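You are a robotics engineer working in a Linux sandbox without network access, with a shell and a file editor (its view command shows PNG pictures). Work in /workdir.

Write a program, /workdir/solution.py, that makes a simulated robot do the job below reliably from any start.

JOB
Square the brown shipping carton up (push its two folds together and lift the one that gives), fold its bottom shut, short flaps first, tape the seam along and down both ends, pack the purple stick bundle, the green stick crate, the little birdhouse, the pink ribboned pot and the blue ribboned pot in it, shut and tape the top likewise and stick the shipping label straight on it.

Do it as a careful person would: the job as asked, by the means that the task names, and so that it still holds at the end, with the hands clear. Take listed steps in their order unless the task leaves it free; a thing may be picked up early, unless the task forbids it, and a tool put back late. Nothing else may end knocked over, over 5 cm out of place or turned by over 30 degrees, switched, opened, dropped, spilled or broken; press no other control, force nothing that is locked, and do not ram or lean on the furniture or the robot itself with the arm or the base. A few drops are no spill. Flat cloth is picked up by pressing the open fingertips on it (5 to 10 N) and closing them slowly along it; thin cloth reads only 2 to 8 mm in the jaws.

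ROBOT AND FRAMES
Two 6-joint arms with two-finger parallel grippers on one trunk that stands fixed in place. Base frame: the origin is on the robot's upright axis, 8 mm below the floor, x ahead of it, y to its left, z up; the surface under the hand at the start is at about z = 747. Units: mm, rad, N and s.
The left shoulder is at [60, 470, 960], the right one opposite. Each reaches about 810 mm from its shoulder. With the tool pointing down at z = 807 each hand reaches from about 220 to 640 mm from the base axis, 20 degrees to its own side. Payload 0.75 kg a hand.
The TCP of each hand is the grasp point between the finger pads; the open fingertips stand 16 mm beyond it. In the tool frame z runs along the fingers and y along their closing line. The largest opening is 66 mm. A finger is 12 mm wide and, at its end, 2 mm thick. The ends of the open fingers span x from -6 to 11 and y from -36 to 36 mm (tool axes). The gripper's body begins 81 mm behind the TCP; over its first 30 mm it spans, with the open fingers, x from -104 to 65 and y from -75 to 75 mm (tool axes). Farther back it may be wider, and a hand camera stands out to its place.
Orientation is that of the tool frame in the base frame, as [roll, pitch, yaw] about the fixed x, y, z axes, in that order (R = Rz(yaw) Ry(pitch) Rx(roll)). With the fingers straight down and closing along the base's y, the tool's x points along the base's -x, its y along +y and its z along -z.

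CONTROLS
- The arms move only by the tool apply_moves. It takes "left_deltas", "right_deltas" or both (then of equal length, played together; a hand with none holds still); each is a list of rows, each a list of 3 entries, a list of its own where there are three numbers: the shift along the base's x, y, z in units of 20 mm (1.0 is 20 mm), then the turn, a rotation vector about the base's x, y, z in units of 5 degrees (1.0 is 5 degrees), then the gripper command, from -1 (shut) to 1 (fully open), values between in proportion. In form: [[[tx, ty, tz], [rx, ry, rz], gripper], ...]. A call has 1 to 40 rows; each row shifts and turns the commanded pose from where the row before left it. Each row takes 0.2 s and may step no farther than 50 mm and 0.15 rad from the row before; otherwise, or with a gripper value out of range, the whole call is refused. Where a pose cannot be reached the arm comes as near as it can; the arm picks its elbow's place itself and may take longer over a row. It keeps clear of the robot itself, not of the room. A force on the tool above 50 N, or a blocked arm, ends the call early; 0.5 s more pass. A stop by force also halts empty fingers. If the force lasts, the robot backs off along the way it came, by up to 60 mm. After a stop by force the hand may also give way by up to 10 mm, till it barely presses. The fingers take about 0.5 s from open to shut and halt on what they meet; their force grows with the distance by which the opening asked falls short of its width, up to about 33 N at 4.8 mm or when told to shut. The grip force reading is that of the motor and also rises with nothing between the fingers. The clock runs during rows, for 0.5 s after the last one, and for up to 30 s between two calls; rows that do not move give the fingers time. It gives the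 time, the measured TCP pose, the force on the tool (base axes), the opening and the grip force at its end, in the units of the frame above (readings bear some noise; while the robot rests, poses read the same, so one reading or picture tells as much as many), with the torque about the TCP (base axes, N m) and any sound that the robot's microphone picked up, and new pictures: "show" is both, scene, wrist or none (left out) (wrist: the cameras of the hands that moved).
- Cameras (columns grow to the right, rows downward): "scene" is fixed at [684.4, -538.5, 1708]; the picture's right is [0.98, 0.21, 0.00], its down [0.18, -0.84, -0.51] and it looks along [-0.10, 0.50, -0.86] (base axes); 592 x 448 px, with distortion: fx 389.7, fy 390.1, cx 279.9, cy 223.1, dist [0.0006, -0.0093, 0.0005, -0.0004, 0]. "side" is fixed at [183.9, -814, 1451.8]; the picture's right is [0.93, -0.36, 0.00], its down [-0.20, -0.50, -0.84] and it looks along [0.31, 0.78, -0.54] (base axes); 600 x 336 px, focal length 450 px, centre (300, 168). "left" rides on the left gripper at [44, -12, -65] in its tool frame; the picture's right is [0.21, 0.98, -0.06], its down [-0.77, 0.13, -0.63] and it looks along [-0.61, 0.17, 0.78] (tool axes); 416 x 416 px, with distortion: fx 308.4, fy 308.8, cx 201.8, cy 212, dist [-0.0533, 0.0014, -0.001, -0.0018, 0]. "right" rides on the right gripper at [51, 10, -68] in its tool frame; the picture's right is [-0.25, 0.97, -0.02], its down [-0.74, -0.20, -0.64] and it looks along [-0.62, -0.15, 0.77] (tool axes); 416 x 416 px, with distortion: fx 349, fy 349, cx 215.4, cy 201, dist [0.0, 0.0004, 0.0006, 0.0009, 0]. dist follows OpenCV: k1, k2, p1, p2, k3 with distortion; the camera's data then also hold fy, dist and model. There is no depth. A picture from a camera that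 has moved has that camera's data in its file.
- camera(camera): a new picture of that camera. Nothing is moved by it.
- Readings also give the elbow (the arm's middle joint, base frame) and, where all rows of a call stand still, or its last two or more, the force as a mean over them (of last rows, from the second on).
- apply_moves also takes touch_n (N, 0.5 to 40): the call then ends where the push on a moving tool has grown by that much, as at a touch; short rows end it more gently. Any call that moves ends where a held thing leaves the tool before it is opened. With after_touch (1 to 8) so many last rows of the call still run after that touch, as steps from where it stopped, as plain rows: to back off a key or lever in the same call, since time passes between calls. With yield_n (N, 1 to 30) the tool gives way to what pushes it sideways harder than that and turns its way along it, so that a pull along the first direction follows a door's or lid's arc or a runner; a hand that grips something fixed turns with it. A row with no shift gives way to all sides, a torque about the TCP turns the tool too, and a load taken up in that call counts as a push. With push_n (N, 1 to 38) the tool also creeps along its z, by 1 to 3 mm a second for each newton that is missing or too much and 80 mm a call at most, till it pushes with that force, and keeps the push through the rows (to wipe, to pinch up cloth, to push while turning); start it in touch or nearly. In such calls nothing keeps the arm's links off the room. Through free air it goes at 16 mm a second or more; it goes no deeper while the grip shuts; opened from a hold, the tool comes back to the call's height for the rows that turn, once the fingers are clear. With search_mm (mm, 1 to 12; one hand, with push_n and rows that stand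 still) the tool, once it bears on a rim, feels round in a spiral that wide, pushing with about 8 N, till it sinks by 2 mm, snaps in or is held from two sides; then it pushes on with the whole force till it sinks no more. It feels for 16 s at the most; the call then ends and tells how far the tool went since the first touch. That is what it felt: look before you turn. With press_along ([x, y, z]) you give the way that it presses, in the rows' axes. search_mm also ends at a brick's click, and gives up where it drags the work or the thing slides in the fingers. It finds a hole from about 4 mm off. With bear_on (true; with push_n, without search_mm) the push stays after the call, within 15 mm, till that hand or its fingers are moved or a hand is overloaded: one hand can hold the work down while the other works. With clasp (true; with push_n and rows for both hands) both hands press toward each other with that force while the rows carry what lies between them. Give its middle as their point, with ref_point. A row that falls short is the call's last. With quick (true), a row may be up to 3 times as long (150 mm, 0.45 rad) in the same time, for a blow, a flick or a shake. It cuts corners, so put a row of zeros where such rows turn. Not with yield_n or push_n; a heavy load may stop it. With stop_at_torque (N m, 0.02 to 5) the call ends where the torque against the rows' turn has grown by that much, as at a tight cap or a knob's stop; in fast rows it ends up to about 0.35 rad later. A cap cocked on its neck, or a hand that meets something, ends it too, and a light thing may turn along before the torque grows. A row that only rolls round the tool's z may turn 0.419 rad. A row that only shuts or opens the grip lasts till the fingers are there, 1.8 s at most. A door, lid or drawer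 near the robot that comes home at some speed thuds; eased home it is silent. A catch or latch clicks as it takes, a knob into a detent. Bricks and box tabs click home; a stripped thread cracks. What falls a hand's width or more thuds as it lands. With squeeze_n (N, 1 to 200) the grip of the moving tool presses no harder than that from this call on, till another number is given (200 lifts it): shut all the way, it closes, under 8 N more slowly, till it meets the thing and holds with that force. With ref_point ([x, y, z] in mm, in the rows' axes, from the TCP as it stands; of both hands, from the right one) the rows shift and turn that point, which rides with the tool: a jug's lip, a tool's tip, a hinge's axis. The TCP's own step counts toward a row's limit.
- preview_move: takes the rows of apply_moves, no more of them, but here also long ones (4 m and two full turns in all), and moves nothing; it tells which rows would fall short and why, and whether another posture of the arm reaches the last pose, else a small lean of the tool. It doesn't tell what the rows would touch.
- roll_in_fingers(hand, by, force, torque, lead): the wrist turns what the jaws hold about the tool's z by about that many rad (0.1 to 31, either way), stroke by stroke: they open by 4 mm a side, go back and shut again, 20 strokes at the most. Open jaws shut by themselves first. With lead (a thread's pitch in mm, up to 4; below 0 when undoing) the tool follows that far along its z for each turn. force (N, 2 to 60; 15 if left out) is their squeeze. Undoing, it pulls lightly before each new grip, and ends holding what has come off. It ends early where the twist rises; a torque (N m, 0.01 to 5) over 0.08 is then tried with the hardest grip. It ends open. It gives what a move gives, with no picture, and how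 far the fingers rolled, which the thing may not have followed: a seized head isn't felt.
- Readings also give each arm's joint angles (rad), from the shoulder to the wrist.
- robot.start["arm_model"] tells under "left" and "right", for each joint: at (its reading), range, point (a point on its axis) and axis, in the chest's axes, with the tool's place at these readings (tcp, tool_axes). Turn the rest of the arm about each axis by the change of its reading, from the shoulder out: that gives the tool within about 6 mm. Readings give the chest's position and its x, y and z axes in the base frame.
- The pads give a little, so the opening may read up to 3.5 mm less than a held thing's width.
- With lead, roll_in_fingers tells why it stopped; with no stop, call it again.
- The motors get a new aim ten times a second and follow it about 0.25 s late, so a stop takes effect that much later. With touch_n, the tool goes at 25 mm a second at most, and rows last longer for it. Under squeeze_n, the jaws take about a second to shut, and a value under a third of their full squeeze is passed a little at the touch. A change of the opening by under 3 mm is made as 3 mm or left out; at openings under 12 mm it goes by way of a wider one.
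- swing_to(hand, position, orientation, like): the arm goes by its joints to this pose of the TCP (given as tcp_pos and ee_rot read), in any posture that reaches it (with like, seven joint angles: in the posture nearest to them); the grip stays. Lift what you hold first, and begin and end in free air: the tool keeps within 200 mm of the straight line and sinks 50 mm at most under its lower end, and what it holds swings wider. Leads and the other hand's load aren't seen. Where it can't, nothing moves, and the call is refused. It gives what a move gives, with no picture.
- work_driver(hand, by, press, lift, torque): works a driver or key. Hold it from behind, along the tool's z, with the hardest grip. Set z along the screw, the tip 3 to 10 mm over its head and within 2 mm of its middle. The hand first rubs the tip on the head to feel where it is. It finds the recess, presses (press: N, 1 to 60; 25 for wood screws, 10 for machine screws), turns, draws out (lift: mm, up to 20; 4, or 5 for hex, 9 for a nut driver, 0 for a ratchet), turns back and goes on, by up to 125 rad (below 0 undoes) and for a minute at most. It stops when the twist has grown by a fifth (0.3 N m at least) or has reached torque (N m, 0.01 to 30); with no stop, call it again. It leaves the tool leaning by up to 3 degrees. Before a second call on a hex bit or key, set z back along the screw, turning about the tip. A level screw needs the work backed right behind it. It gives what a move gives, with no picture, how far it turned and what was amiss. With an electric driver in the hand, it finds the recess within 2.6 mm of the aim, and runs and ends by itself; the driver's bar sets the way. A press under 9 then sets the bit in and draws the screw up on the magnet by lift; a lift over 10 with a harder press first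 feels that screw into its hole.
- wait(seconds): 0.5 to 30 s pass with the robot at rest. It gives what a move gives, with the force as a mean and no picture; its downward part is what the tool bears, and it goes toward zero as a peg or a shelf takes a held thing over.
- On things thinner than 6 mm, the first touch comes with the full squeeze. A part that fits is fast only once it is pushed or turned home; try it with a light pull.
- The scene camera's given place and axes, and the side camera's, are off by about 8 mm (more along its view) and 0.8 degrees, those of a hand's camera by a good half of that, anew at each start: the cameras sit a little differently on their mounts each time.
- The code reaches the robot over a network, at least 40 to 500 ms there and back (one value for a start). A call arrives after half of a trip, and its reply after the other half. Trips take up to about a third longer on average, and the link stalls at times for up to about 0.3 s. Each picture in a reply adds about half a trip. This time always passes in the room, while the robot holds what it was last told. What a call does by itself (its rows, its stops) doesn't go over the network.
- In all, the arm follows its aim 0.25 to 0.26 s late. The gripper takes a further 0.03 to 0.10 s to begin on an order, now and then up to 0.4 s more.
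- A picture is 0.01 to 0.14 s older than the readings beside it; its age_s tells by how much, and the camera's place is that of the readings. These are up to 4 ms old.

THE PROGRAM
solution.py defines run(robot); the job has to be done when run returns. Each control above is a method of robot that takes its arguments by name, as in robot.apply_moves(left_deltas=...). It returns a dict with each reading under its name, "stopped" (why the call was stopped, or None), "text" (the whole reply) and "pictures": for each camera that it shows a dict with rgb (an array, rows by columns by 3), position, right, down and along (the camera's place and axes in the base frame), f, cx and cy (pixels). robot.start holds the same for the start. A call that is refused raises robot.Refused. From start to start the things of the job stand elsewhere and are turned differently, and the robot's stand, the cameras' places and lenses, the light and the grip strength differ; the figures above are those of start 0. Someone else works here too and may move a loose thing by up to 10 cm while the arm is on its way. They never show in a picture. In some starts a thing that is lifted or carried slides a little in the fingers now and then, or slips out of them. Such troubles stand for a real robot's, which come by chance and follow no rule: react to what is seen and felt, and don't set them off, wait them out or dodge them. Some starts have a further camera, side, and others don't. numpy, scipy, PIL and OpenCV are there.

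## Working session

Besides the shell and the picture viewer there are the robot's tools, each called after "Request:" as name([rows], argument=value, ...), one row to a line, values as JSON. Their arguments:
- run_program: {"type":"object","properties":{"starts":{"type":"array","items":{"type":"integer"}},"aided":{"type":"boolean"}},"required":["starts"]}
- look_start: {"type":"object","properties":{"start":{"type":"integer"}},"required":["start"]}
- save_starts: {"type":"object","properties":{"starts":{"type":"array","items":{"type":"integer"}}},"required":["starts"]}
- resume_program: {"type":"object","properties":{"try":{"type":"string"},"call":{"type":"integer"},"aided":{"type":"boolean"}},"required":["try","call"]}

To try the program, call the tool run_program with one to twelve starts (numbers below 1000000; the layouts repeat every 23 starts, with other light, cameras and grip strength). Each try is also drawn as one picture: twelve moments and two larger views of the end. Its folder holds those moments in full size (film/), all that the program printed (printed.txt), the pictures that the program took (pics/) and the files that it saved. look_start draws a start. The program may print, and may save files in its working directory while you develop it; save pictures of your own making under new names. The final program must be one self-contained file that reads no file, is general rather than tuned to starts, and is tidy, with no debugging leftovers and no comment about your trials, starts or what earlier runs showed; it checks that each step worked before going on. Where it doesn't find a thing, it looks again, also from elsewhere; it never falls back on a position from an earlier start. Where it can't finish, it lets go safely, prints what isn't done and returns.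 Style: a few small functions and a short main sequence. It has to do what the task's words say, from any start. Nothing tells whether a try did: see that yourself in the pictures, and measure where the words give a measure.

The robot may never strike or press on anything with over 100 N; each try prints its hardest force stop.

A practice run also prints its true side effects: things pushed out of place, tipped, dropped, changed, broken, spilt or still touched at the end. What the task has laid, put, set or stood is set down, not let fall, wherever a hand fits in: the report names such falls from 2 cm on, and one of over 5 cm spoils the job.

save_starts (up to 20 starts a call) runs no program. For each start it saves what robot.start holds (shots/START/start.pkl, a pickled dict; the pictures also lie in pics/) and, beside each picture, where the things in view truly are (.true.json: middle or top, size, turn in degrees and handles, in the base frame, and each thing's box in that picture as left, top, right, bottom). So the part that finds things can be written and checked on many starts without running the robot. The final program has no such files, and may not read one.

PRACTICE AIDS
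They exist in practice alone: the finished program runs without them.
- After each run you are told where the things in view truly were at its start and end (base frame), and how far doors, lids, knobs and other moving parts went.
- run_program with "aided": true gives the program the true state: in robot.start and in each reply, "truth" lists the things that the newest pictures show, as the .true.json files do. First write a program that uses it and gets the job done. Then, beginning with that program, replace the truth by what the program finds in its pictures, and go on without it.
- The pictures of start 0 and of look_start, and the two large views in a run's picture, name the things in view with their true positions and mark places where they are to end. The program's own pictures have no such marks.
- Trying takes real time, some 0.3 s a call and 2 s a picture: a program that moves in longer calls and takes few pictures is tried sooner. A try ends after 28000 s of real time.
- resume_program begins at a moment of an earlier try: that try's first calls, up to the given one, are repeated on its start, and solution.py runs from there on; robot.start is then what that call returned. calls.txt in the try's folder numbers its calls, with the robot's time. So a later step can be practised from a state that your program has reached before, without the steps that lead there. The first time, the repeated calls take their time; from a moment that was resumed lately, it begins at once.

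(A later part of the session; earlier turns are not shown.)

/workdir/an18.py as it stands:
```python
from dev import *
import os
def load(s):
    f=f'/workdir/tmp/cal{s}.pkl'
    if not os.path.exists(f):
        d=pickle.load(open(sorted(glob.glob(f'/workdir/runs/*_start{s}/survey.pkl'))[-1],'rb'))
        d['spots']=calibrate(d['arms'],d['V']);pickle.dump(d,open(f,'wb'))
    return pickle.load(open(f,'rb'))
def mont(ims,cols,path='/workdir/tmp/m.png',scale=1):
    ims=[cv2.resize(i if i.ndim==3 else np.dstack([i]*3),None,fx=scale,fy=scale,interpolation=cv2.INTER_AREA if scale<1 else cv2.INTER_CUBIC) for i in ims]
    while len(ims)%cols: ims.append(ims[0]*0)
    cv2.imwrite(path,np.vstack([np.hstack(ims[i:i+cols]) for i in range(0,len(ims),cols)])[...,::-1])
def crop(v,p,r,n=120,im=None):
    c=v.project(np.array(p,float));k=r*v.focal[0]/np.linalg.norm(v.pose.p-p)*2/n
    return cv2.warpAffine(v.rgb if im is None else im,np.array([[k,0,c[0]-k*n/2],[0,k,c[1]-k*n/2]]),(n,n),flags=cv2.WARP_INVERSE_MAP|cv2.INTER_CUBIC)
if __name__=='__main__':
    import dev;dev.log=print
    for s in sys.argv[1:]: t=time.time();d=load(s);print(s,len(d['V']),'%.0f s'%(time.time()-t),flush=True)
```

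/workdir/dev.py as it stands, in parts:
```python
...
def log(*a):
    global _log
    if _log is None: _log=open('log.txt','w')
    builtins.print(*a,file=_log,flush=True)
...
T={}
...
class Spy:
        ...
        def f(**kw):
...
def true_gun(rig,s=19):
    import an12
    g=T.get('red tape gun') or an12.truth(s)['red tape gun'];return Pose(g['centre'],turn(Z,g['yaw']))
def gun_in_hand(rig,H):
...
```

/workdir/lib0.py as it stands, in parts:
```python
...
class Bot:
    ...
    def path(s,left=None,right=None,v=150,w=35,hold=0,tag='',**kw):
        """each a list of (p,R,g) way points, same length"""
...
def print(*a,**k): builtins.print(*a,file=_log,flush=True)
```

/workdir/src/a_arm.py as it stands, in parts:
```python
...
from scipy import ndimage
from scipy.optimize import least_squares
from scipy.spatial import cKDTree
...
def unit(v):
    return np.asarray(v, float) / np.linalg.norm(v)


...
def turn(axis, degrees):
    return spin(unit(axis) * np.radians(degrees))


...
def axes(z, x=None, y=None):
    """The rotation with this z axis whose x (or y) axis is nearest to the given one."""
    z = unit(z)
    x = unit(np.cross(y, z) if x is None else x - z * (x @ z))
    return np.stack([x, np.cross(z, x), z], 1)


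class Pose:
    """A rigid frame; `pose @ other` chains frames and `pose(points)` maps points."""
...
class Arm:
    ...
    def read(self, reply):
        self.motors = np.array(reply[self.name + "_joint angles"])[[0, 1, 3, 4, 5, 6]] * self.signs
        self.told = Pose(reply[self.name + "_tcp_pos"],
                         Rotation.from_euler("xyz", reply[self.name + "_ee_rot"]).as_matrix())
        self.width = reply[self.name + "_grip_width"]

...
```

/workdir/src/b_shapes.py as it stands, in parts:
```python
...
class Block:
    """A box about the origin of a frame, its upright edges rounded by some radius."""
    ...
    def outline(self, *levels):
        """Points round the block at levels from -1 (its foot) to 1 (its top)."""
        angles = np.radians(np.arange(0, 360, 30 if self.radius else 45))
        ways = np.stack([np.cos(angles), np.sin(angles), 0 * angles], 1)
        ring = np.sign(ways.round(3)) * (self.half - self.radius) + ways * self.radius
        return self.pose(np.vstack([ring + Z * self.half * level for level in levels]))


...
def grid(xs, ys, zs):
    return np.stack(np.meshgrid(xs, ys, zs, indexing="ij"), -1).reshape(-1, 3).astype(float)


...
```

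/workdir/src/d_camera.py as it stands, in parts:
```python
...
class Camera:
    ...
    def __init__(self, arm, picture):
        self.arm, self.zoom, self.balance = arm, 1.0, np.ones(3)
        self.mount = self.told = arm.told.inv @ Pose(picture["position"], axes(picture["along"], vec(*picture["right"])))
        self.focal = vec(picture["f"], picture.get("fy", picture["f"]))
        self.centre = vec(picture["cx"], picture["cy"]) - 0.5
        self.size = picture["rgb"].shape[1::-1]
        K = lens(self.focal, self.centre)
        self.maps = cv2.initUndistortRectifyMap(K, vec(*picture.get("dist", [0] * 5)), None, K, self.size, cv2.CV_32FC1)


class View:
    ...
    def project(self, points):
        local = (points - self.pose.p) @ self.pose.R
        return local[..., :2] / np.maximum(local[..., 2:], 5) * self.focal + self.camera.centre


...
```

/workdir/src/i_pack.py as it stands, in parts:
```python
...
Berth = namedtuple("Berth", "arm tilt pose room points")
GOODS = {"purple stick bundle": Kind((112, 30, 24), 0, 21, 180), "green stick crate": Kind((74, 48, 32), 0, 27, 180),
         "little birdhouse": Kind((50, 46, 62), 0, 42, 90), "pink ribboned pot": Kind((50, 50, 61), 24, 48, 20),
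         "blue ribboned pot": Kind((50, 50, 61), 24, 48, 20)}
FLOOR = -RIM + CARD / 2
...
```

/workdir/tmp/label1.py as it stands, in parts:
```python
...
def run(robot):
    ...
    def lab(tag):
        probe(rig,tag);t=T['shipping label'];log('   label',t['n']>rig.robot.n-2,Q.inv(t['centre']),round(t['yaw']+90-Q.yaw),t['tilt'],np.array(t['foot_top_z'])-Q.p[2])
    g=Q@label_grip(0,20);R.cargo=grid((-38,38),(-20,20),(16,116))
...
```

View /workdir/tmp/m.png

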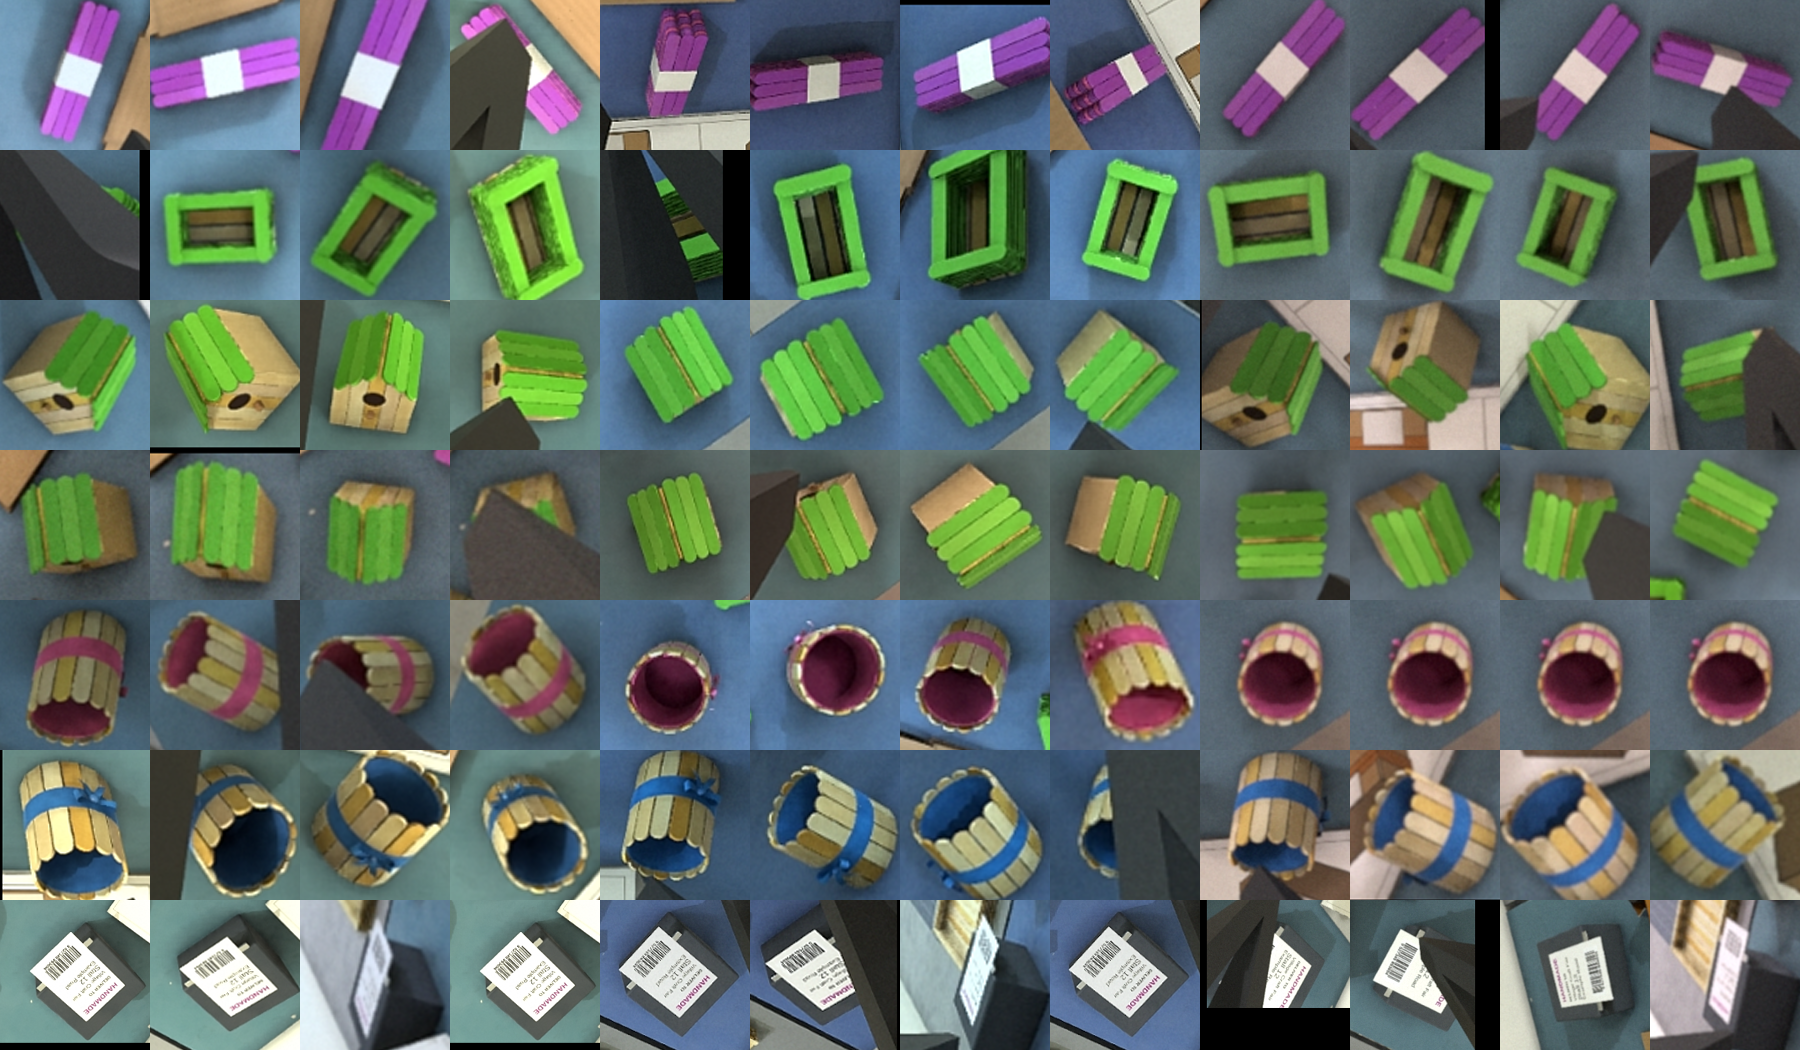

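```bash
cd /workdir && cat > src/e_sight.py <<'E'


# ---------------------------------------------------------------- finding things

# Colours by the logarithms of red and of blue over green.
COLOURS = {"grey": (0, 0), "brown": (0.2, -0.3), "table": (-0.22, 0.13), "purple": (0.6, 0.75), "green": (-0.42, -0.7),
           "pink": (0.95, 0.47), "blue": (-0.75, 0.58), "red": (0.78, -0.05)}


def balance(camera, views):
    """Takes a camera's grey from its own fingers, the only part of its pictures that is always dark."""
    pictures = np.array([view.rgb for view in views if view.camera is camera])
    brightest = pictures.max((0, 3))
    fingers = ndimage.binary_erosion(brightest < cv2.threshold(brightest, 0, 1, cv2.THRESH_OTSU)[0], iterations=5)
    camera.grey = pictures[:, fingers].mean((0, 1))


@lru_cache(64)
def classified(view):
    """The nearest colour of each pixel; -1 for the dark grey of the robot, which may hide anything."""
    rgb = (cv2.GaussianBlur(view.rgb, (0, 0), 0.6) / view.camera.grey + 0.03).astype(np.float32)
    tint = np.log(rgb[..., ::2] / rgb[..., 1:2])
    nearest = np.argmin([((tint - colour) ** 2).sum(-1) for colour in COLOURS.values()], 0)
    return np.where(ndimage.binary_opening((nearest == 0) & (rgb[..., 1] < 1.9), iterations=2), -1, nearest)


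@lru_cache(64)
def evidence(view, colour):
    """From 1 where a pixel has this colour to -1 where it has another."""
    kinds = classified(view)
    votes = np.where(kinds == list(COLOURS).index(colour), 1, np.where(kinds < 0, 0, -1))
    return cv2.GaussianBlur(votes.astype(np.float32), (0, 0), 1.2)


def silhouette(view, parts):
    canvas = np.zeros(view.rgb.shape[:2], np.uint8)
    for part in parts:
        corners = (np.clip(view.project(part), -3000, 3000) * 16).astype(np.int32)
        cv2.fillConvexPoly(canvas, cv2.convexHull(corners), 1, shift=4)
    return canvas


def support(views, colour, parts):
    """How many pixels speak for a body of these convex parts, less those that speak against it."""
    masks = [silhouette(view, parts) for view in views]
    return sum(cv2.mean(evidence(view, colour), mask)[0] * cv2.countNonZero(mask) for view, mask in zip(views, masks))


def likeness(views, colour, parts):
    """From 0 to 1: how well a body's outline fits the patch of its colour."""
    hits, misses = 0, 30
    for view in views:
        votes, inside = evidence(view, colour), silhouette(view, parts)
        around = cv2.dilate(inside, np.ones((21, 21))) > inside
        hits += votes[inside > 0].clip(0).sum()
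        misses += votes[around].clip(0).sum() - votes[inside > 0].clip(None, 0).sum()
    return hits / (hits + misses)


def climb(score, start, steps, halvings=4):
    """The best parameters near the start, by trying steps of shrinking length."""
    best, top = np.array(start, float), score(start)
    for step in [np.diag(steps)[np.flatnonzero(steps)] / 2 ** k for k in range(halvings + 1)]:
        for _ in range(25):
            before = best
            for change in [*step, *-step]:
                value = score(best + change)
                if value > top:
                    best, top = best + change, value
            if best is before:
                break
    return best


def level(x, y, z, yaw):
    return Pose((x, y, z), turn(Z, yaw))


def chart(views, colour, height):
    """Spots 5 mm apart on a level, and the mean evidence of a colour at each."""
    spots = grid(np.arange(100, 900, 5), np.arange(-700, 700, 5), (height,)).reshape(160, 280, 3)
    total, weights = 0, 0.05
    for view in views:
        votes = cv2.remap(evidence(view, colour), view.project(spots).astype(np.float32), None, cv2.INTER_LINEAR)
        steepness = ((view.pose.p[2] - height) / np.linalg.norm(view.pose.p - spots, axis=-1)) ** 4
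        total, weights = total + votes * steepness, weights + np.abs(votes) * steepness
    return spots, total / weights


def showing(views, point, most=6):
    """The views that show a point best."""
    inside = [view for view in views if np.abs(view.project(point) / view.camera.size - 0.5).max() < 0.5]
    return sorted(inside, key=lambda view: unit(point - view.pose.p)[2])[:most]


Looks = namedtuple("Looks", "colour parts yaws")


def disc(x, y, z, radius):
    return Block(Pose((x, y, z)), (2 * radius, 2 * radius, 0), radius).outline(0)


LOOKS = {"flat carton": Looks("brown", [np.vstack([grid(span, (-290 + cut, -50), (1, 13)), grid(span, (120 - cut,), (1, 7))])
                                        for span, cut in (((-47, 47), 0), ((-135, 135), 3))], (0,)),
         "gun": Looks("red", [disc(30, 7, 25, 37), grid((-152, -34), (-28, -6), (-14, 14))], range(0, 360, 24)),
         "label": Looks("grey", [grid((-57, 57), (-38, 38), (0,))], (-25, 25)),
         "purple stick bundle": Looks("purple", [grid((-55, 55), (-15, 15), (1, 23))], (0, 60, 120)),
         "green stick crate": Looks("green", [grid((-36, 36), (-22, 22), (4, 31))], (0, 60, 120)),
         "little birdhouse": Looks("green", [grid((-23, 23), (0,), (62,)).tolist() + grid((-23, 23), (y,), (42,)).tolist()
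                                             for y in (-23, 23)], (0, 45, 90, 135)),
         "pink ribboned pot": Looks("pink", [disc(0, 0, 57, 21)], (0,)),
         "blue ribboned pot": Looks("blue", [disc(0, 0, 57, 21)], (0,))}


def locate(views, name, height, near=None, climbing=0):
    """The pose of a thing that lies at a height, and how well it fits there."""
    colour, parts, yaws = LOOKS[name]
    middle, found = np.mean(parts[0], 0), []
    spots, votes = chart(views, colour, height + middle[2])
    heat = ndimage.gaussian_filter(votes.clip(0), np.ptp(parts[0], axis=0).max() / 20)
    if near is not None:
        heat *= np.linalg.norm(spots - near(middle), axis=-1) < 150
    peaks = (heat == ndimage.maximum_filter(heat, 7)) & (heat > max(0.5 * heat.max(), 0.1))
    for spot in spots[peaks][np.argsort(-heat[peaks])[:4]]:
        seen = showing(views, spot)

        def score(values):
            return support(seen, colour, [level(*values)(part) for part in parts])

        rough = max((climb(score, (*spot - turn(Z, yaw) @ middle, yaw), (8, 8, 0, 12), 1) for yaw in yaws), key=score)
        pose = level(*climb(score, rough, (4, 4, climbing, 3)))
        found.append((pose, likeness(seen, colour, [pose(part) for part in parts])))
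    locate.all=[f[1] for f in found]
    return max(found, key=lambda option: option[1], default=(None, 0))
E
sed -i 's/self.arm, self.zoom, self.balance = arm, 1.0, np.ones(3)/self.arm, self.zoom, self.grey = arm, 1.0, np.ones(3)/' src/d_camera.py
cat > an21.py <<'E'
from an18 import *
def truths(T):
    c=T['carton'];zt=c['centre'][2]-1.8;o={'flat carton':level(*c['centre'][:2],zt,c['yaw']+90)}
    o['gun']=level(*T['red tape gun']['centre'],T['red tape gun']['yaw']);o['label']=level(*T['shipping label']['centre'],T['shipping label']['yaw']+90)
    for k in GOODS: o[k]=level(*T[k]['centre'][:2],zt,T[k]['yaw'])
    return o
def ready(s):
    d=load(s)
    for a in d['arms']: balance(a.camera,d['V'])
    return d
PAL=np.array([(200,200,200),(190,140,80),(70,110,130),(170,0,220),(0,220,0),(255,120,180),(0,0,255),(255,0,0),(0,0,0)],np.uint8)
if __name__=='__main__':
  E={}
  for s in sys.argv[2:]:
    d=ready(s)
    for k,P in truths(d['T']).items():
        if sys.argv[1]!='all' and sys.argv[1] not in k: continue
        t=time.time();p,q=locate(d['V'],k,P.p[2],P if k=='label' else None,4*(k in('flat carton','label')))
        if p is None: print(s,k,'none');continue
        e=P.inv@p;E.setdefault(k,[]).append(f"{s}:({e.p[0]:.1f} {e.p[1]:.1f} {e.p[2]:.1f} {0 if 'pot' in k else (e.yaw+90)%180-90:.0f}|{' '.join('%.0f'%(100*x) for x in sorted(locate.all)[::-1][:2])})".replace(' 0.0 ',' '))
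  for k,v in E.items(): print(k[:6],*v)
E
export OMP_NUM_THREADS=1; time (python3 an21.py all 0 1 2 3 4 5 > tmp/o1 2>&1 &  python3 an21.py all 6 7 8 9 10 11 > tmp/o2 2>&1; wait); sort -s -k1,1 tmp/o1 tmp/o2
cat > tmp/t.py <<'E'
import sys;sys.path.insert(0,'/workdir')
from an21 import *
ims=[]
for s in range(12):
    d=ready(s);ims+=[PAL[classified(d['V'][k])] for k in (3,4,19,20)]
mont(ims,8,scale=.5)
E
python3 tmp/t.py
```

```text
blue r 0:(2.8 -9.5 0|77) 1:(-2.9 -0.8 0|97) 2:(-1.6 1.5 0|84) 3:(5.0 1.5 0|88) 4:(3.1 3.2 0|90) 5:(-4.2 -4.8 0|86)
blue r 6:(-1.4 6.2 0|92) 7:(0.3 4.3 0|96) 8:(1.8 0.3 0|93) 9:(4.7 -1.8 0|95) 10:(3.7 4.6 0|90) 11:(-1.5 5.6 0|73)
flat c 0:(0.4 4.0 2.8 0|99) 1:(-1.3 -3.0 -1.5 -0|99) 2:(-0.0 -0.2 -0.5 1|99 76) 3:(-6.1 1.5 0.5 0|99 69) 4:(5.2 -0.3 -1.8 -1|98) 5:(-7.0 -3.7 -3.0 -1|100 52)
flat c 6:(4.2 -2.1 -2.5 -0|99) 7:(-1.3 -2.8 -7.0 -0|100 60) 8:(1.1 -2.4 1.5 -0|99) 9:(-5.1 -1.6 -6.0 -0|100) 10:(-1.9 -4.0 -3.0 0|99 69) 11:(-0.4 4.1 0.2 1|99 65)
green  0:(6.0 1.2 -1|74 51) 1:(4.5 -0.2 -1|86 66) 2:(0.5 0.2 -2|78 64) 3:(-2.5 4.7 -0|74 60) 4:(4.1 -1.1 -1|71 71) 5:(-6.1 -3.3 -1|73 73)
green  6:(-4.0 0.4 0|77 65) 7:(-1.4 2.8 1|71 71) 8:(-1.0 -2.3 1|82 81) 9:(5.7 -2.3 1|77 72) 10:(-0.9 -5.2 -0|78 78) 11:(-2.8 -4.7 -0|79 78)
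gun 0:(11.3 -0.9 2|95 43) 1:(1.2 1.5 0|93) 2:(6.4 1.3 1|95) 3:(0.9 -0.5 1|95) 4:(11.1 0.8 1|95) 5:(-1.3 -8.2 1|89)
gun 6:(13.3 1.8 0|94) 7:(2.9 -3.1 1|89) 8:(5.9 -0.9 1|94) 9:(0.4 -2.2 1|94) 10:(6.8 -3.5 2|94) 11:(-131.0 -53.5 66|19 15)
label 0:(-2.5 18.8 34.0 8|66 48) 1:(-7.6 1.5 12.0 2|78 60) 2:(-3.9 0.2 4.2 -1|91 67) 3:(-8.3 2.0 5.5 2|84 66) 4:(-0.5 3.7 18.0 -1|74) 5:(3.8 8.9 -4|70 59)
label 6:(4.5 2.4 7.0 0|86 62) 7:(-5.1 -6.9 -4.0 -2|87 58) 8:(-0.0 -1.0 4.0 2|85 57) 9:(-8.8 -2.2 2.0 -0|82 49) 10:(-1.4 -5.1 1|86 64) 11:(13.8 15.3 1.0 -3|72 64)
little 0:(4.6 -5.8 -90|90) 1:(0.2 3.8 88|91 57) 2:(0.4 -0.4 -90|91) 3:(-1.4 -8.4 89|90 51) 4:(-1.9 -2.2 89|89) 5:(7.9 3.9 86|90)
little 6:(1.0 3.0 -90|91) 7:(2.8 -6.4 90|92) 8:(0.5 0.2 -88|89 55) 9:(-4.6 -1.9 -88|93) 10:(-5.6 -1.9 -89|91) 11:(-0.5 -5.3 87|90 55)
pink r 0:(-2.2 -5.0 0|95) 1:(3.8 3.3 0|95) 2:(2.7 1.4 0|93) 3:(-2.8 4.4 0|90) 4:(-7.1 0.1 0|85) 5:(-5.2 6.0 0|96)
pink r 6:(-4.8 -3.7 0|80) 7:(1.8 -5.5 0|94) 8:(1.1 2.2 0|93) 9:(-5.4 0.4 0|95) 10:(-1.8 1.7 0|84) 11:(-3.1 -3.8 0|95)
purple 0:(-2.9 -4.4 -0|80 74) 1:(2.1 -2.8 0|71 68) 2:(-0.5 0.5 -0|70 70) 3:(-4.3 3.3 -0|74 72) 4:(-2.1 -3.4 0|70 69) 5:(8.4 -7.2 0|71 70)
purple 6:(-4.6 1.5 0|75 73) 7:(3.6 0.1 -0|71 68) 8:(-0.7 1.5 -1|70 68) 9:(-7.1 -2.1 0|74 74) 10:(-5.7 3.3 0|68 65) 11:(5.5 -1.7 0|70 68)
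real	0m20.865s
user	0m39.074s
sys	0m1.111s
```

View /workdir/tmp/m.png

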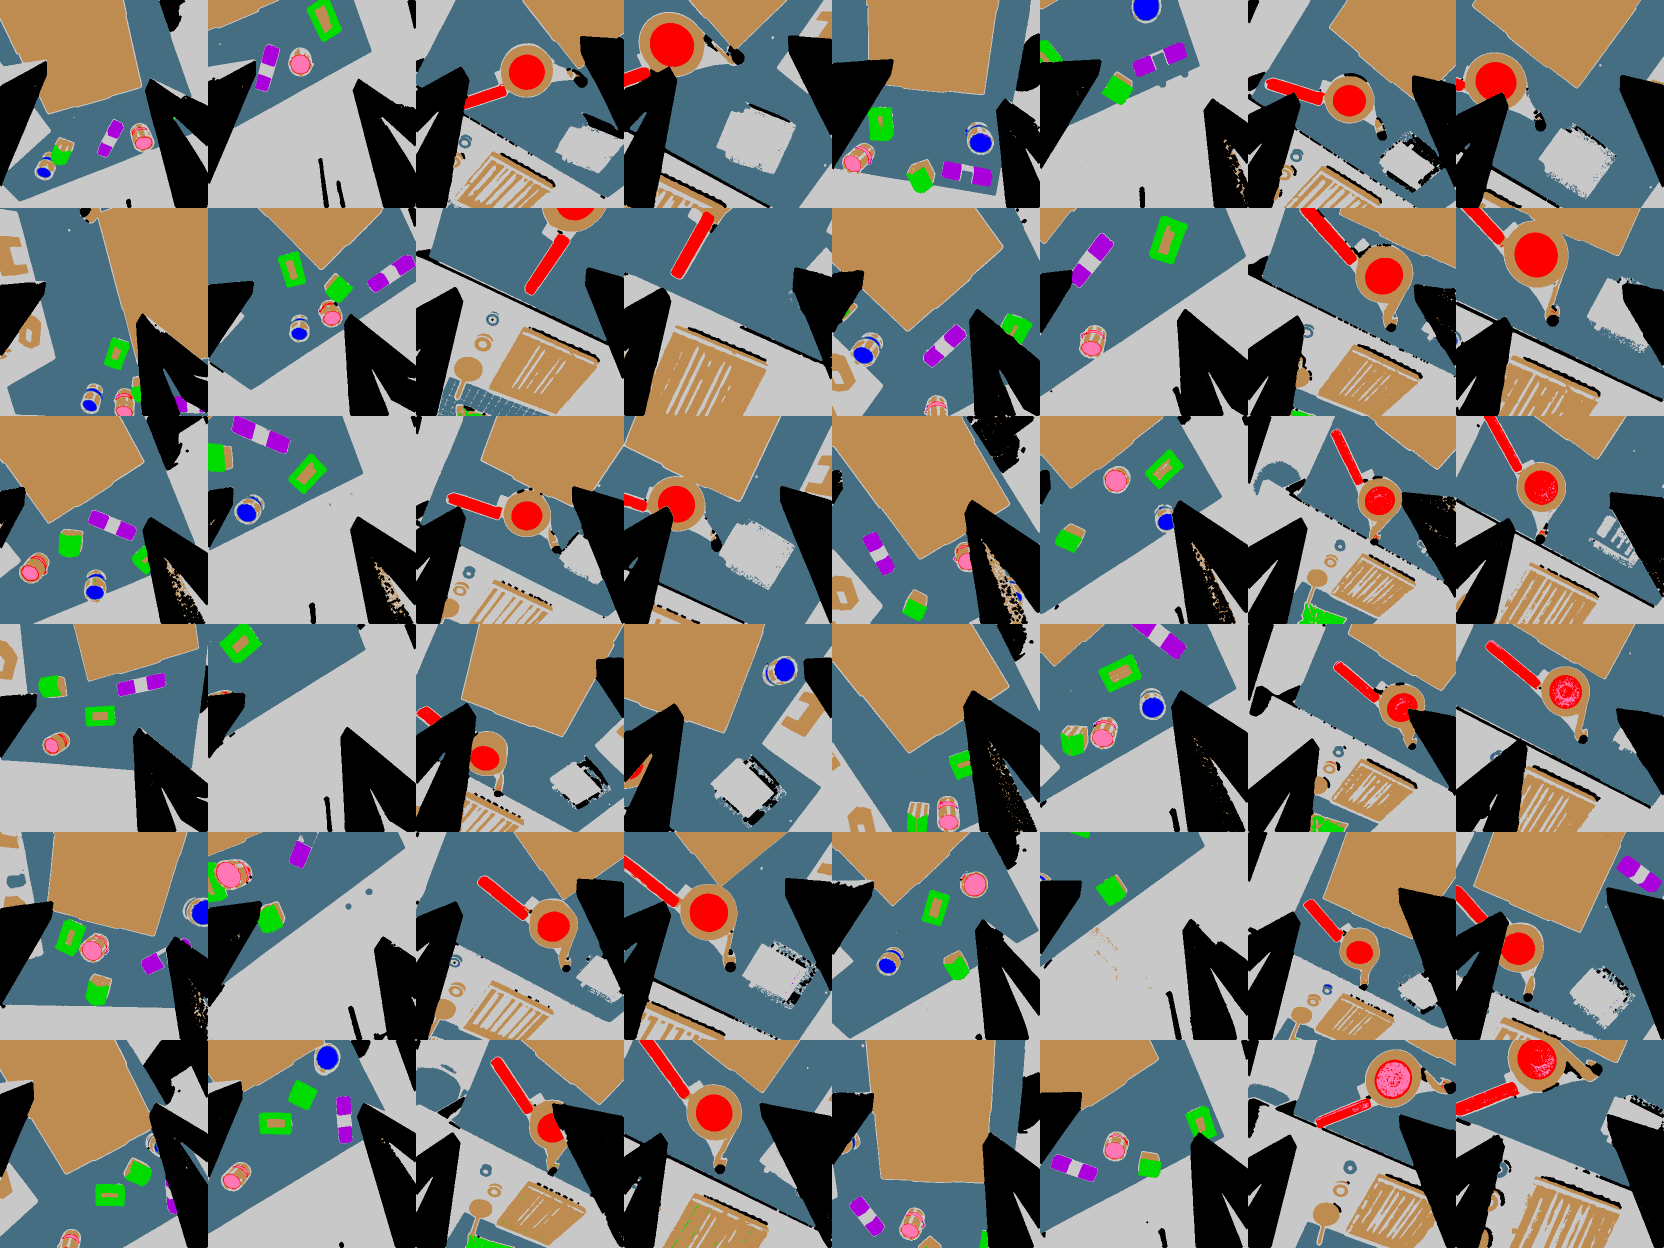

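```bash
cd /workdir && python3 - <<'E'
s=open('src/e_sight.py').read()
s=s.replace('''    """The nearest colour of each pixel; -1 for the dark grey of the robot, which may hide anything."""''','''    """Each pixel's place in the list of shades."""''')
s=s.replace('''    return np.where(ndimage.binary_opening((nearest == 0) & (rgb[..., 1] < 1.9), iterations=2), -1, nearest)
''','''    dark = ndimage.binary_opening((nearest == 0) & (rgb[..., 1] < 1.9), iterations=2)
    white = cv2.morphologyEx(np.uint8((nearest <= 1) & (rgb[..., 0] > 2.6)), cv2.MORPH_CLOSE, np.ones((7, 7)))
    return np.select([white > 0, dark], [SHADES.index("white"), SHADES.index("dark")], nearest)
''')
s=s.replace('''"grey": (0, 0), "brown": (0.2, -0.3), "table": (-0.22, 0.13),''','''"grey": (0, 0), "table": (-0.22, 0.13), "brown": (0.2, -0.3),''')
s=s.replace('''"red": (0.78, -0.05)}
''','''"red": (0.78, -0.05)}
SHADES = [*COLOURS, "white", "dark"]
''')
s=s.replace('''has this colour to -1 where it has another."""''','''has one of these colours to -1 where not; the dark robot may hide anything."""''')
s=s.replace('''np.where(kinds == list(COLOURS).index(colour), 1, np.where(kinds < 0, 0, -1))''','''np.float32([1 if shade in colour else 0 if shade == "dark" else -1 for shade in SHADES])''').replace("    kinds = classified(view)\n","").replace("votes.astype(np.float32), (0, 0), 1.2","votes[classified(view)], (0, 0), 1.2")
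s=s.replace('Looks("red",','Looks("red or pink",').replace('Looks("grey",','Looks("white",')
s=s.replace("[grid((-55, 55), (-15, 15), (1, 23))]","[grid((13 * end, 55 * end), (-15, 15), (1, 23)) for end in (1, -1)]")
s=s.replace("[grid((-36, 36), (-22, 22), (4, 31))]","""[grid((x, 36), (y, 22), (4, 31)) * (end, end, 1)
                                              for x, y in ((-36, 13), (27, -22)) for end in (1, -1)]""")
s=s.replace('''[grid((-23, 23), (0,), (62,)).tolist() + grid((-23, 23), (y,), (42,)).tolist()
                                             for y in (-23, 23)]''','''[np.vstack([grid((0,), (-23, 23), (62,)), grid((x,), (-23, 23), (42,))])
                                             for x in (-23, 23)]''')
s=s.replace('''    heat = ndimage.gaussian_filter(votes.clip(0), np.ptp(parts[0], axis=0).max() / 20)
''','''    blur = np.ptp(np.vstack(parts)[:, :2], axis=0).min() / 15
    heat = ndimage.gaussian_filter(votes.clip(0), blur) - ndimage.gaussian_filter(votes.clip(0), 2 * blur)
''').replace("max(0.5 * heat.max(), 0.1)","max(0.5 * heat.max(), 0.05)")
open('src/e_sight.py','w').write(s)
s=open('an21.py').read()
s=s[:s.index("if __name__")]+'''if __name__=='__main__':
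  for s in sys.argv[1:]:
    d=ready(s);TT=truths(d['T']);F,q=locate(d['V'],'flat carton',740,None,4);g=F.p-TT['flat carton'].p;o=f'{s:2} {g}'
    for k,P in TT.items():
        p,q=locate(d['V'],k,P.p[2]+g[2])
        if p is None: print(s,k,'none');continue
        e=p.p-P.p-g;o+=f" {k[:2]}({e[0]:.0f} {e[1]:.0f} {0 if 'pot' in k else ((P.inv@p).yaw+90)%180-90:.0f}|{q*100:.0f})".replace('-0','0')
    print(o)
'''
open('an21.py','w').write(s)
E
cat > both.sh <<'E'
export OMP_NUM_THREADS=1; (python3 $1 ${2:-0 1 2 3 4 5} > tmp/o1 2>&1 &  python3 $1 ${3:-6 7 8 9 10 11} > tmp/o2 2>&1; wait); cat tmp/o1 tmp/o2
E
sh both.sh an21.py
```

```text
0  [1.  4.3 1.3] fl(0 0 0|99) gu(6 4 2|96) la(4 -2 0|82) pu(-1 1 0|92) gr(-2 1 0|92) li(0 3 3|91) pi(-1 1 0|96) bl(3 4 0|78)
1  [-2.  -2.7 -0.7] fl(1 -1 0|99) gu(3 4 0|93) la(-1 -1 -1|92) pu(3 0 0|89) gr(3 -2 0|92) li(3 -1 0|91) pi(6 -1 0|95) bl(3 0 0|97)
2  [ 0.2 -0.2 -1. ] fl(0 -1 1|99) gu(-1 7 1|95) la(2 0 0|95) pu(-1 1 0|88) gr(1 1 0|89) li(0 1 0|91) pi(0 3 0|93) bl(1 2 0|84)
3  [-6.2  0.3  0.5] fl(0 0 1|99) gu(7 -1 1|95) la(0 0 0|96) pu(0 2 0|89) gr(2 1 0|91) li(-2 -1 -2|90) pi(1 1 0|90) bl(1 0 0|88)
4  [ 5.  -0.7 -2.5] fl(0 0 0|98) gu(6 2 1|93) la(3 -1 0|90) pu(-1 1 0|85) gr(0 1 2|86) li(0 1 0|87) pi(4 2 0|82) bl(1 1 0|87)
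5  [-7.  -3.7 -3. ] fl(0 0 0|100) gu(3 -4 1|93) la(-3 -3 -1|95) pu(0 -3 0|87) gr(2 -1 0|86) li(3 -3 -2|90) pi(2 -2 0|94) bl(2 1 0|85)
6  [ 4.8 -1.7 -2.7] fl(0 0 0|98) gu(8 -2 1|93) la(4 -1 0|89) pu(0 1 0|91) gr(0 3 0|88) li(0 1 0|90) pi(2 -1 0|76) bl(3 0 0|87)
7  [-0.2 -2.9 -6.7] fl(0 0 -1|100) gu(4 -1 1|95) la(-2 -3 0|96) pu(2 0 0|86) gr(2 -1 -1|86) li(3 -2 -1|94) pi(5 -1 0|89) bl(3 1 0|91)
8  [ 0.  -2.2  2.3] fl(0 0 0|99) gu(5 0 1|94) la(0 0 -1|91) pu(2 1 -1|91) gr(0 0 1|89) li(0 1 0|90) pi(0 0 0|95) bl(-1 2 0|94)
9  [-5.  -1.9 -6. ] fl(0 0 0|100) gu(6 -3 1|93) la(2 -3 0|91) pu(1 -2 1|85) gr(1 1 1|89) li(2 0 -1|90) pi(0 0 0|87) bl(4 0 0|89)
10 [-2.  -3.7 -3. ] fl(0 0 0|99) gu(8 -3 2|94) la(1 -1 0|94) pu(-4 0 0|80) gr(0 -1 0|88) li(-2 -2 0|90) pi(3 2 0|82) bl(-2 -2 0|89)
11 [ 0.   3.8 -0.2] fl(0 0 0|99) gu(7 7 2|94) la(5 2 1|94) pu(-2 2 -1|89) gr(-5 -1 -1|92) li(-4 0 0|91) pi(-2 1 0|95) bl(2 2 0|73)
```

```bash
cd /workdir && cat > tmp/t.py <<'E'
import sys;sys.path.insert(0,'/workdir')
from an21 import *
for s in sys.argv[1:]:
    d=ready(s);TT=truths(d['T']);F,q=locate(d['V'],'flat carton',740,None,4);g=F.p-TT['flat carton'].p
    G=TT['gun']+g;V=showing(d['V'],G.p,8)
    h=climb(lambda x:support(V,'red pink',[G(disc(*x))]),(30,7,25,37),(4,4,4,2))
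    b=climb(lambda x:support(V,'red pink',[G(grid(x[:2],x[2:4],x[4:]))]),(-152,-34,-28,-6,-14,14),[2]*6)
    o=''
    for k,P in TT.items():
        p,q=locate(d['V'],k,P.p[2]+g[2],None,4);o+=f" {k[:2]} {p.p[2]-P.p[2]-g[2]:.0f}"
    S=d['spots'];S=S[(S[:,0]>560)&(S[:,0]<1100)&(S[:,2]>F.p[2])&(S[:,2]<1100)];r=np.random.default_rng(0);best=[]
    for _ in range(100):
        a,b_,c=S[r.choice(len(S),3)];n=unit(np.cross(b_-a,c-a));i=S[abs((S-a)@n)<4]
        if len(i)>len(best): best=i
    n=np.linalg.svd(best-best.mean(0),full_matrices=False)[2][2];n*=np.sign(n[0]);B=Pose(best.mean(0),axes(n,Z));L=B.inv(best);lo,hi=np.percentile(L,(.3,99.7),0)
    print(s,h,b,o,'|',B((lo+hi)/2).round()-Z*F.p[2].round(),(hi-lo)[:2].round(),np.degrees([np.arcsin(-n[2]),np.arctan2(n[1],n[0])]).round())
E
sh both.sh tmp/t.py
```

```text
0 [36.5  6.  27.2 37.8] [-150.5  -25.8  -30.   -12.    -4.8   20. ]  fl 0 gu 3 la -72 pu 2 gr 4 li 0 pi 2 bl 0 | [729. -11. 138.] [289. 383.] [30. -2.]
1 [33.5 11.  28.2 37.5] [-153.2  -29.6  -24.5   -5.   -10.8   13. ]  fl -1 gu 2 la 6 pu 1 gr 0 li 3 pi 2 bl 3 | [814. -49. 136.] [291. 412.] [30. -4.]
2 [37.   9.5 25.  37.2] [-151.4  -22.9  -28.    -8.1  -13.4   12.1]  fl 0 gu 2 la 3 pu -1 gr 4 li 0 pi 6 bl 0 | [742.  85. 138.] [292. 410.] [30.  6.]
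3 [37.5  8.5 23.  37.2] [-151.   -23.4  -28.    -8.   -11.    15.1]  fl 0 gu -0 la 0 pu 0 gr 1 li 0 pi 1 bl 1 | [766.  69. 132.] [289. 390.] [30.  6.]
4 [35.8 10.2 29.5 36.8] [-150.5  -25.4  -25.    -7.1   -9.5   17.2]  fl 0 gu 5 la 8 pu 7 gr 8 li 5 pi 6 bl 6 | [780. -59. 139.] [294. 402.] [30.  1.]
5 [32.8  6.  27.  37.8] [-154.1  -26.6  -29.9  -10.8   -9.5   13.8]  fl 0 gu 5 la 3 pu 2 gr 8 li 1 pi 6 bl 5 | [816.  65. 136.] [290. 404.] [31.  1.]
6 [37.2 10.  28.2 37.5] [-150.   -23.5  -25.9   -6.4  -10.    14.8]  fl 0 gu 4 la 6 pu 4 gr 6 li 8 pi 6 bl 5 | [ 767. -120.  139.] [291. 333.] [30. -5.]
7 [33.8  8.2 27.  37.5] [-154.   -25.8  -28.5   -7.8  -11.    19.4]  fl -0 gu 2 la 1 pu 7 gr 7 li 1 pi 4 bl 6 | [781. 142. 138.] [296. 327.] [30. -5.]
8 [34.5  9.  25.2 37.2] [-151.8  -27.   -26.2   -7.8  -11.    16.8]  fl 0 gu 1 la 2 pu 0 gr 1 li 5 pi 1 bl 0 | [741.  -5. 137.] [291. 383.] [30. -2.]
9 [35.8  8.5 28.8 37. ] [-152.   -26.   -26.9   -8.    -8.    16.9]  fl -0 gu 2 la 4 pu 4 gr 6 li 7 pi 9 bl 5 | [815. -76. 137.] [295. 412.] [30.  4.]
10 [38.2  9.  26.  37.1] [-151.9  -22.   -29.9   -8.    -8.    11. ]  fl 0 gu -1 la 2 pu 6 gr 6 li 6 pi 2 bl 4 | [770.  -4. 136.] [292. 405.] [30.  4.]
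11 [38.8  7.5 27.8 37.9] [-148.   -20.5  -30.5  -10.    -5.5   15.4]  fl 0 gu 6 la 4 pu 0 gr 5 li 4 pi 4 bl 6 | [810. 120. 137.] [288. 381.] [30.  2.]
```

```bash
cd /workdir && python3 - <<'E'
s=open('src/e_sight.py').read()
i,j=s.index('def climb'),s.index('def level')
s=s[:i]+'''def climb(score, start, steps, rounds=(1, -0.5, 0.3)):
    """The best values near the start; those with no step stay."""
    values, steps = np.array(start, float), np.diag(steps)[np.flatnonzero(steps)]
    for size in rounds:
        simplex = np.eye(len(steps) + 1)[:, 1:] * size
        values = values + minimize(lambda x: -score(values + x @ steps), simplex[0], method="Nelder-Mead",
                                   options=dict(initial_simplex=simplex, xatol=abs(size) / 8, fatol=np.inf)).x @ steps
    return values


'''+s[j:]
s=s.replace("(8, 8, 0, 12), 1)","(8, 8, 0, 12), [2])").replace("[disc(30, 7, 25, 37), grid((-152, -34), (-28, -6), (-14, 14))]","[disc(36, 8.5, 24, 37.4), grid((-151, -25), (-28, -8), (-12, 12))]").replace("most=6","most=8")
open('src/e_sight.py','w').write(s)
E
sed -i 's/import least_squares/import least_squares, minimize/' src/a_arm.py
cat > tmp/t.py <<'E'
import sys;sys.path.insert(0,'/workdir')
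from an21 import *
for s in sys.argv[1:]:
    d=ready(s);TT=truths(d['T']);o='';t=time.time()
    for k,P in TT.items():
        p,q=locate(d['V'],k,P.p[2],None,4);o+=f" {k[:2]}{(p.p-P.p).round().astype(int)}"
        if k[0]=='f': F=p
    V=showing(d['V'],F((0,-85,0)),14)
    x=climb(lambda x:support(V,'brown',[F(np.vstack([grid(sp,(x[2]+c,-50),(1+x[4],13+x[4])),grid(sp,(x[3]-c,),(1+x[4],7+x[4]))])) for sp,c in(((-47,47),0),(x[:2],x[5]))]),(-135,135,-290,120,0,3),[2]*6)
    print(s,o.replace('  ',' ').replace('[ ','['),x,'%.0f'%(time.time()-t))
E
sh both.sh tmp/t.py
```

```text
0  fl[1 4 1] gu[4 3 5] la[-448  9 -70] pu[-1 6 4] gr[-1 5 3] li[1 7 1] pi[0 6 3] bl[4 9 2] [-135.1  134.7 -290.4  120.9   -0.6    3.5] 6
1  fl[-1 -3 -2] gu[-5 -1 3] la[-7 -2 6] pu[1 -3 1] gr[0 -5 0] li[1 -4 0] pi[2 -4 2] bl[1 -3 2] [-135.4  134.4 -289.9  119.1    1.4    3.7] 5
2  fl[0 0 -1] gu[-1 0 0] la[-1 1 3] pu[0 0 2] gr[0 0 2] li[1 0 2] pi[1 2 3] bl[1 1 1] [-136.1  135.3 -290.   119.8   -0.4    3.6] 4
3  fl[-7 0 0] gu[-5 0 2] la[-406 302  73] pu[-6 2 0] gr[-4 1 1] li[-8 -1 0] pi[-6 1 2] bl[-5 0 0] [-134.8  134.8 -291.9  121.5   -0.8    4.4] 5
4  fl[5 0 -2] gu[5 1 2] la[3 1 7] pu[4 1 4] gr[4 0 5] li[3 0 3] pi[5 0 3] bl[3 0 5] [-134.9  132.8 -289.8  120.3    2.     4.1] 5
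5  fl[-7 -4 -3] gu[-11 -4  0] la[-12 -6  0] pu[-8 -7 0] gr[-5 -5 3] li[-3 -8 -2] pi[-6 -5 3] bl[-5 -4 1] [-135.   134.6 -288.5  120.     0.6    3.7] 6
6  fl[4 -2 -3] gu[7 -1 1] la[3 2 8] pu[4 -1 2] gr[4 -1 2] li[0 -1 6] pi[4 -1 3] bl[5 -1 2] [-135.2  134.6 -289.7  119.9    1.3    4. ] 5
7  fl[0 -3 -7] gu[-3 -3 -1] la[-2 -6 -6] pu[2 -3 -1] gr[1 -3 -1] li[1 -6 -5] pi[2 -5 -1] bl[3 -3 -1] [-134.3  133.8 -288.7  118.8    2.4    3.7] 6
8  fl[1 -2 2] gu[-1 -1 4] la[-3 -1 6] pu[1 -1 1] gr[0 -2 3] li[-1 -1 6] pi[0 -2 4] bl[-1 0 3] [-135.2  134.3 -290.4  119.9   -0.4    4. ] 5
9  fl[-5 -2 -5] gu[-5 -2 -2] la[-8 -2 0] pu[-5 -3 -2] gr[-5 -2 0] li[-5 -2 1] pi[-5 -1 3] bl[-4 -3 -1] [-134.1  132.6 -289.5  117.5    4.3    3.8] 5
10  fl[-2 -4 -3] gu[0 -5 -1] la[-4 -5 1] pu[-5 -4 2] gr[-4 -5 2] li[-4 -5 1] pi[-3 -3 2] bl[-4 -5 1] [-135.1  134.9 -289.7  120.5    0.4    3.9] 5
11  fl[-1 4 1] gu[3 5 4] la[3 6 3] pu[-3 4 2] gr[-4 1 4] li[-5 2 5] pi[-4 4 5] bl[-2 5 7] [-134.6  133.7 -289.3  118.8    1.6    4.1] 5
```

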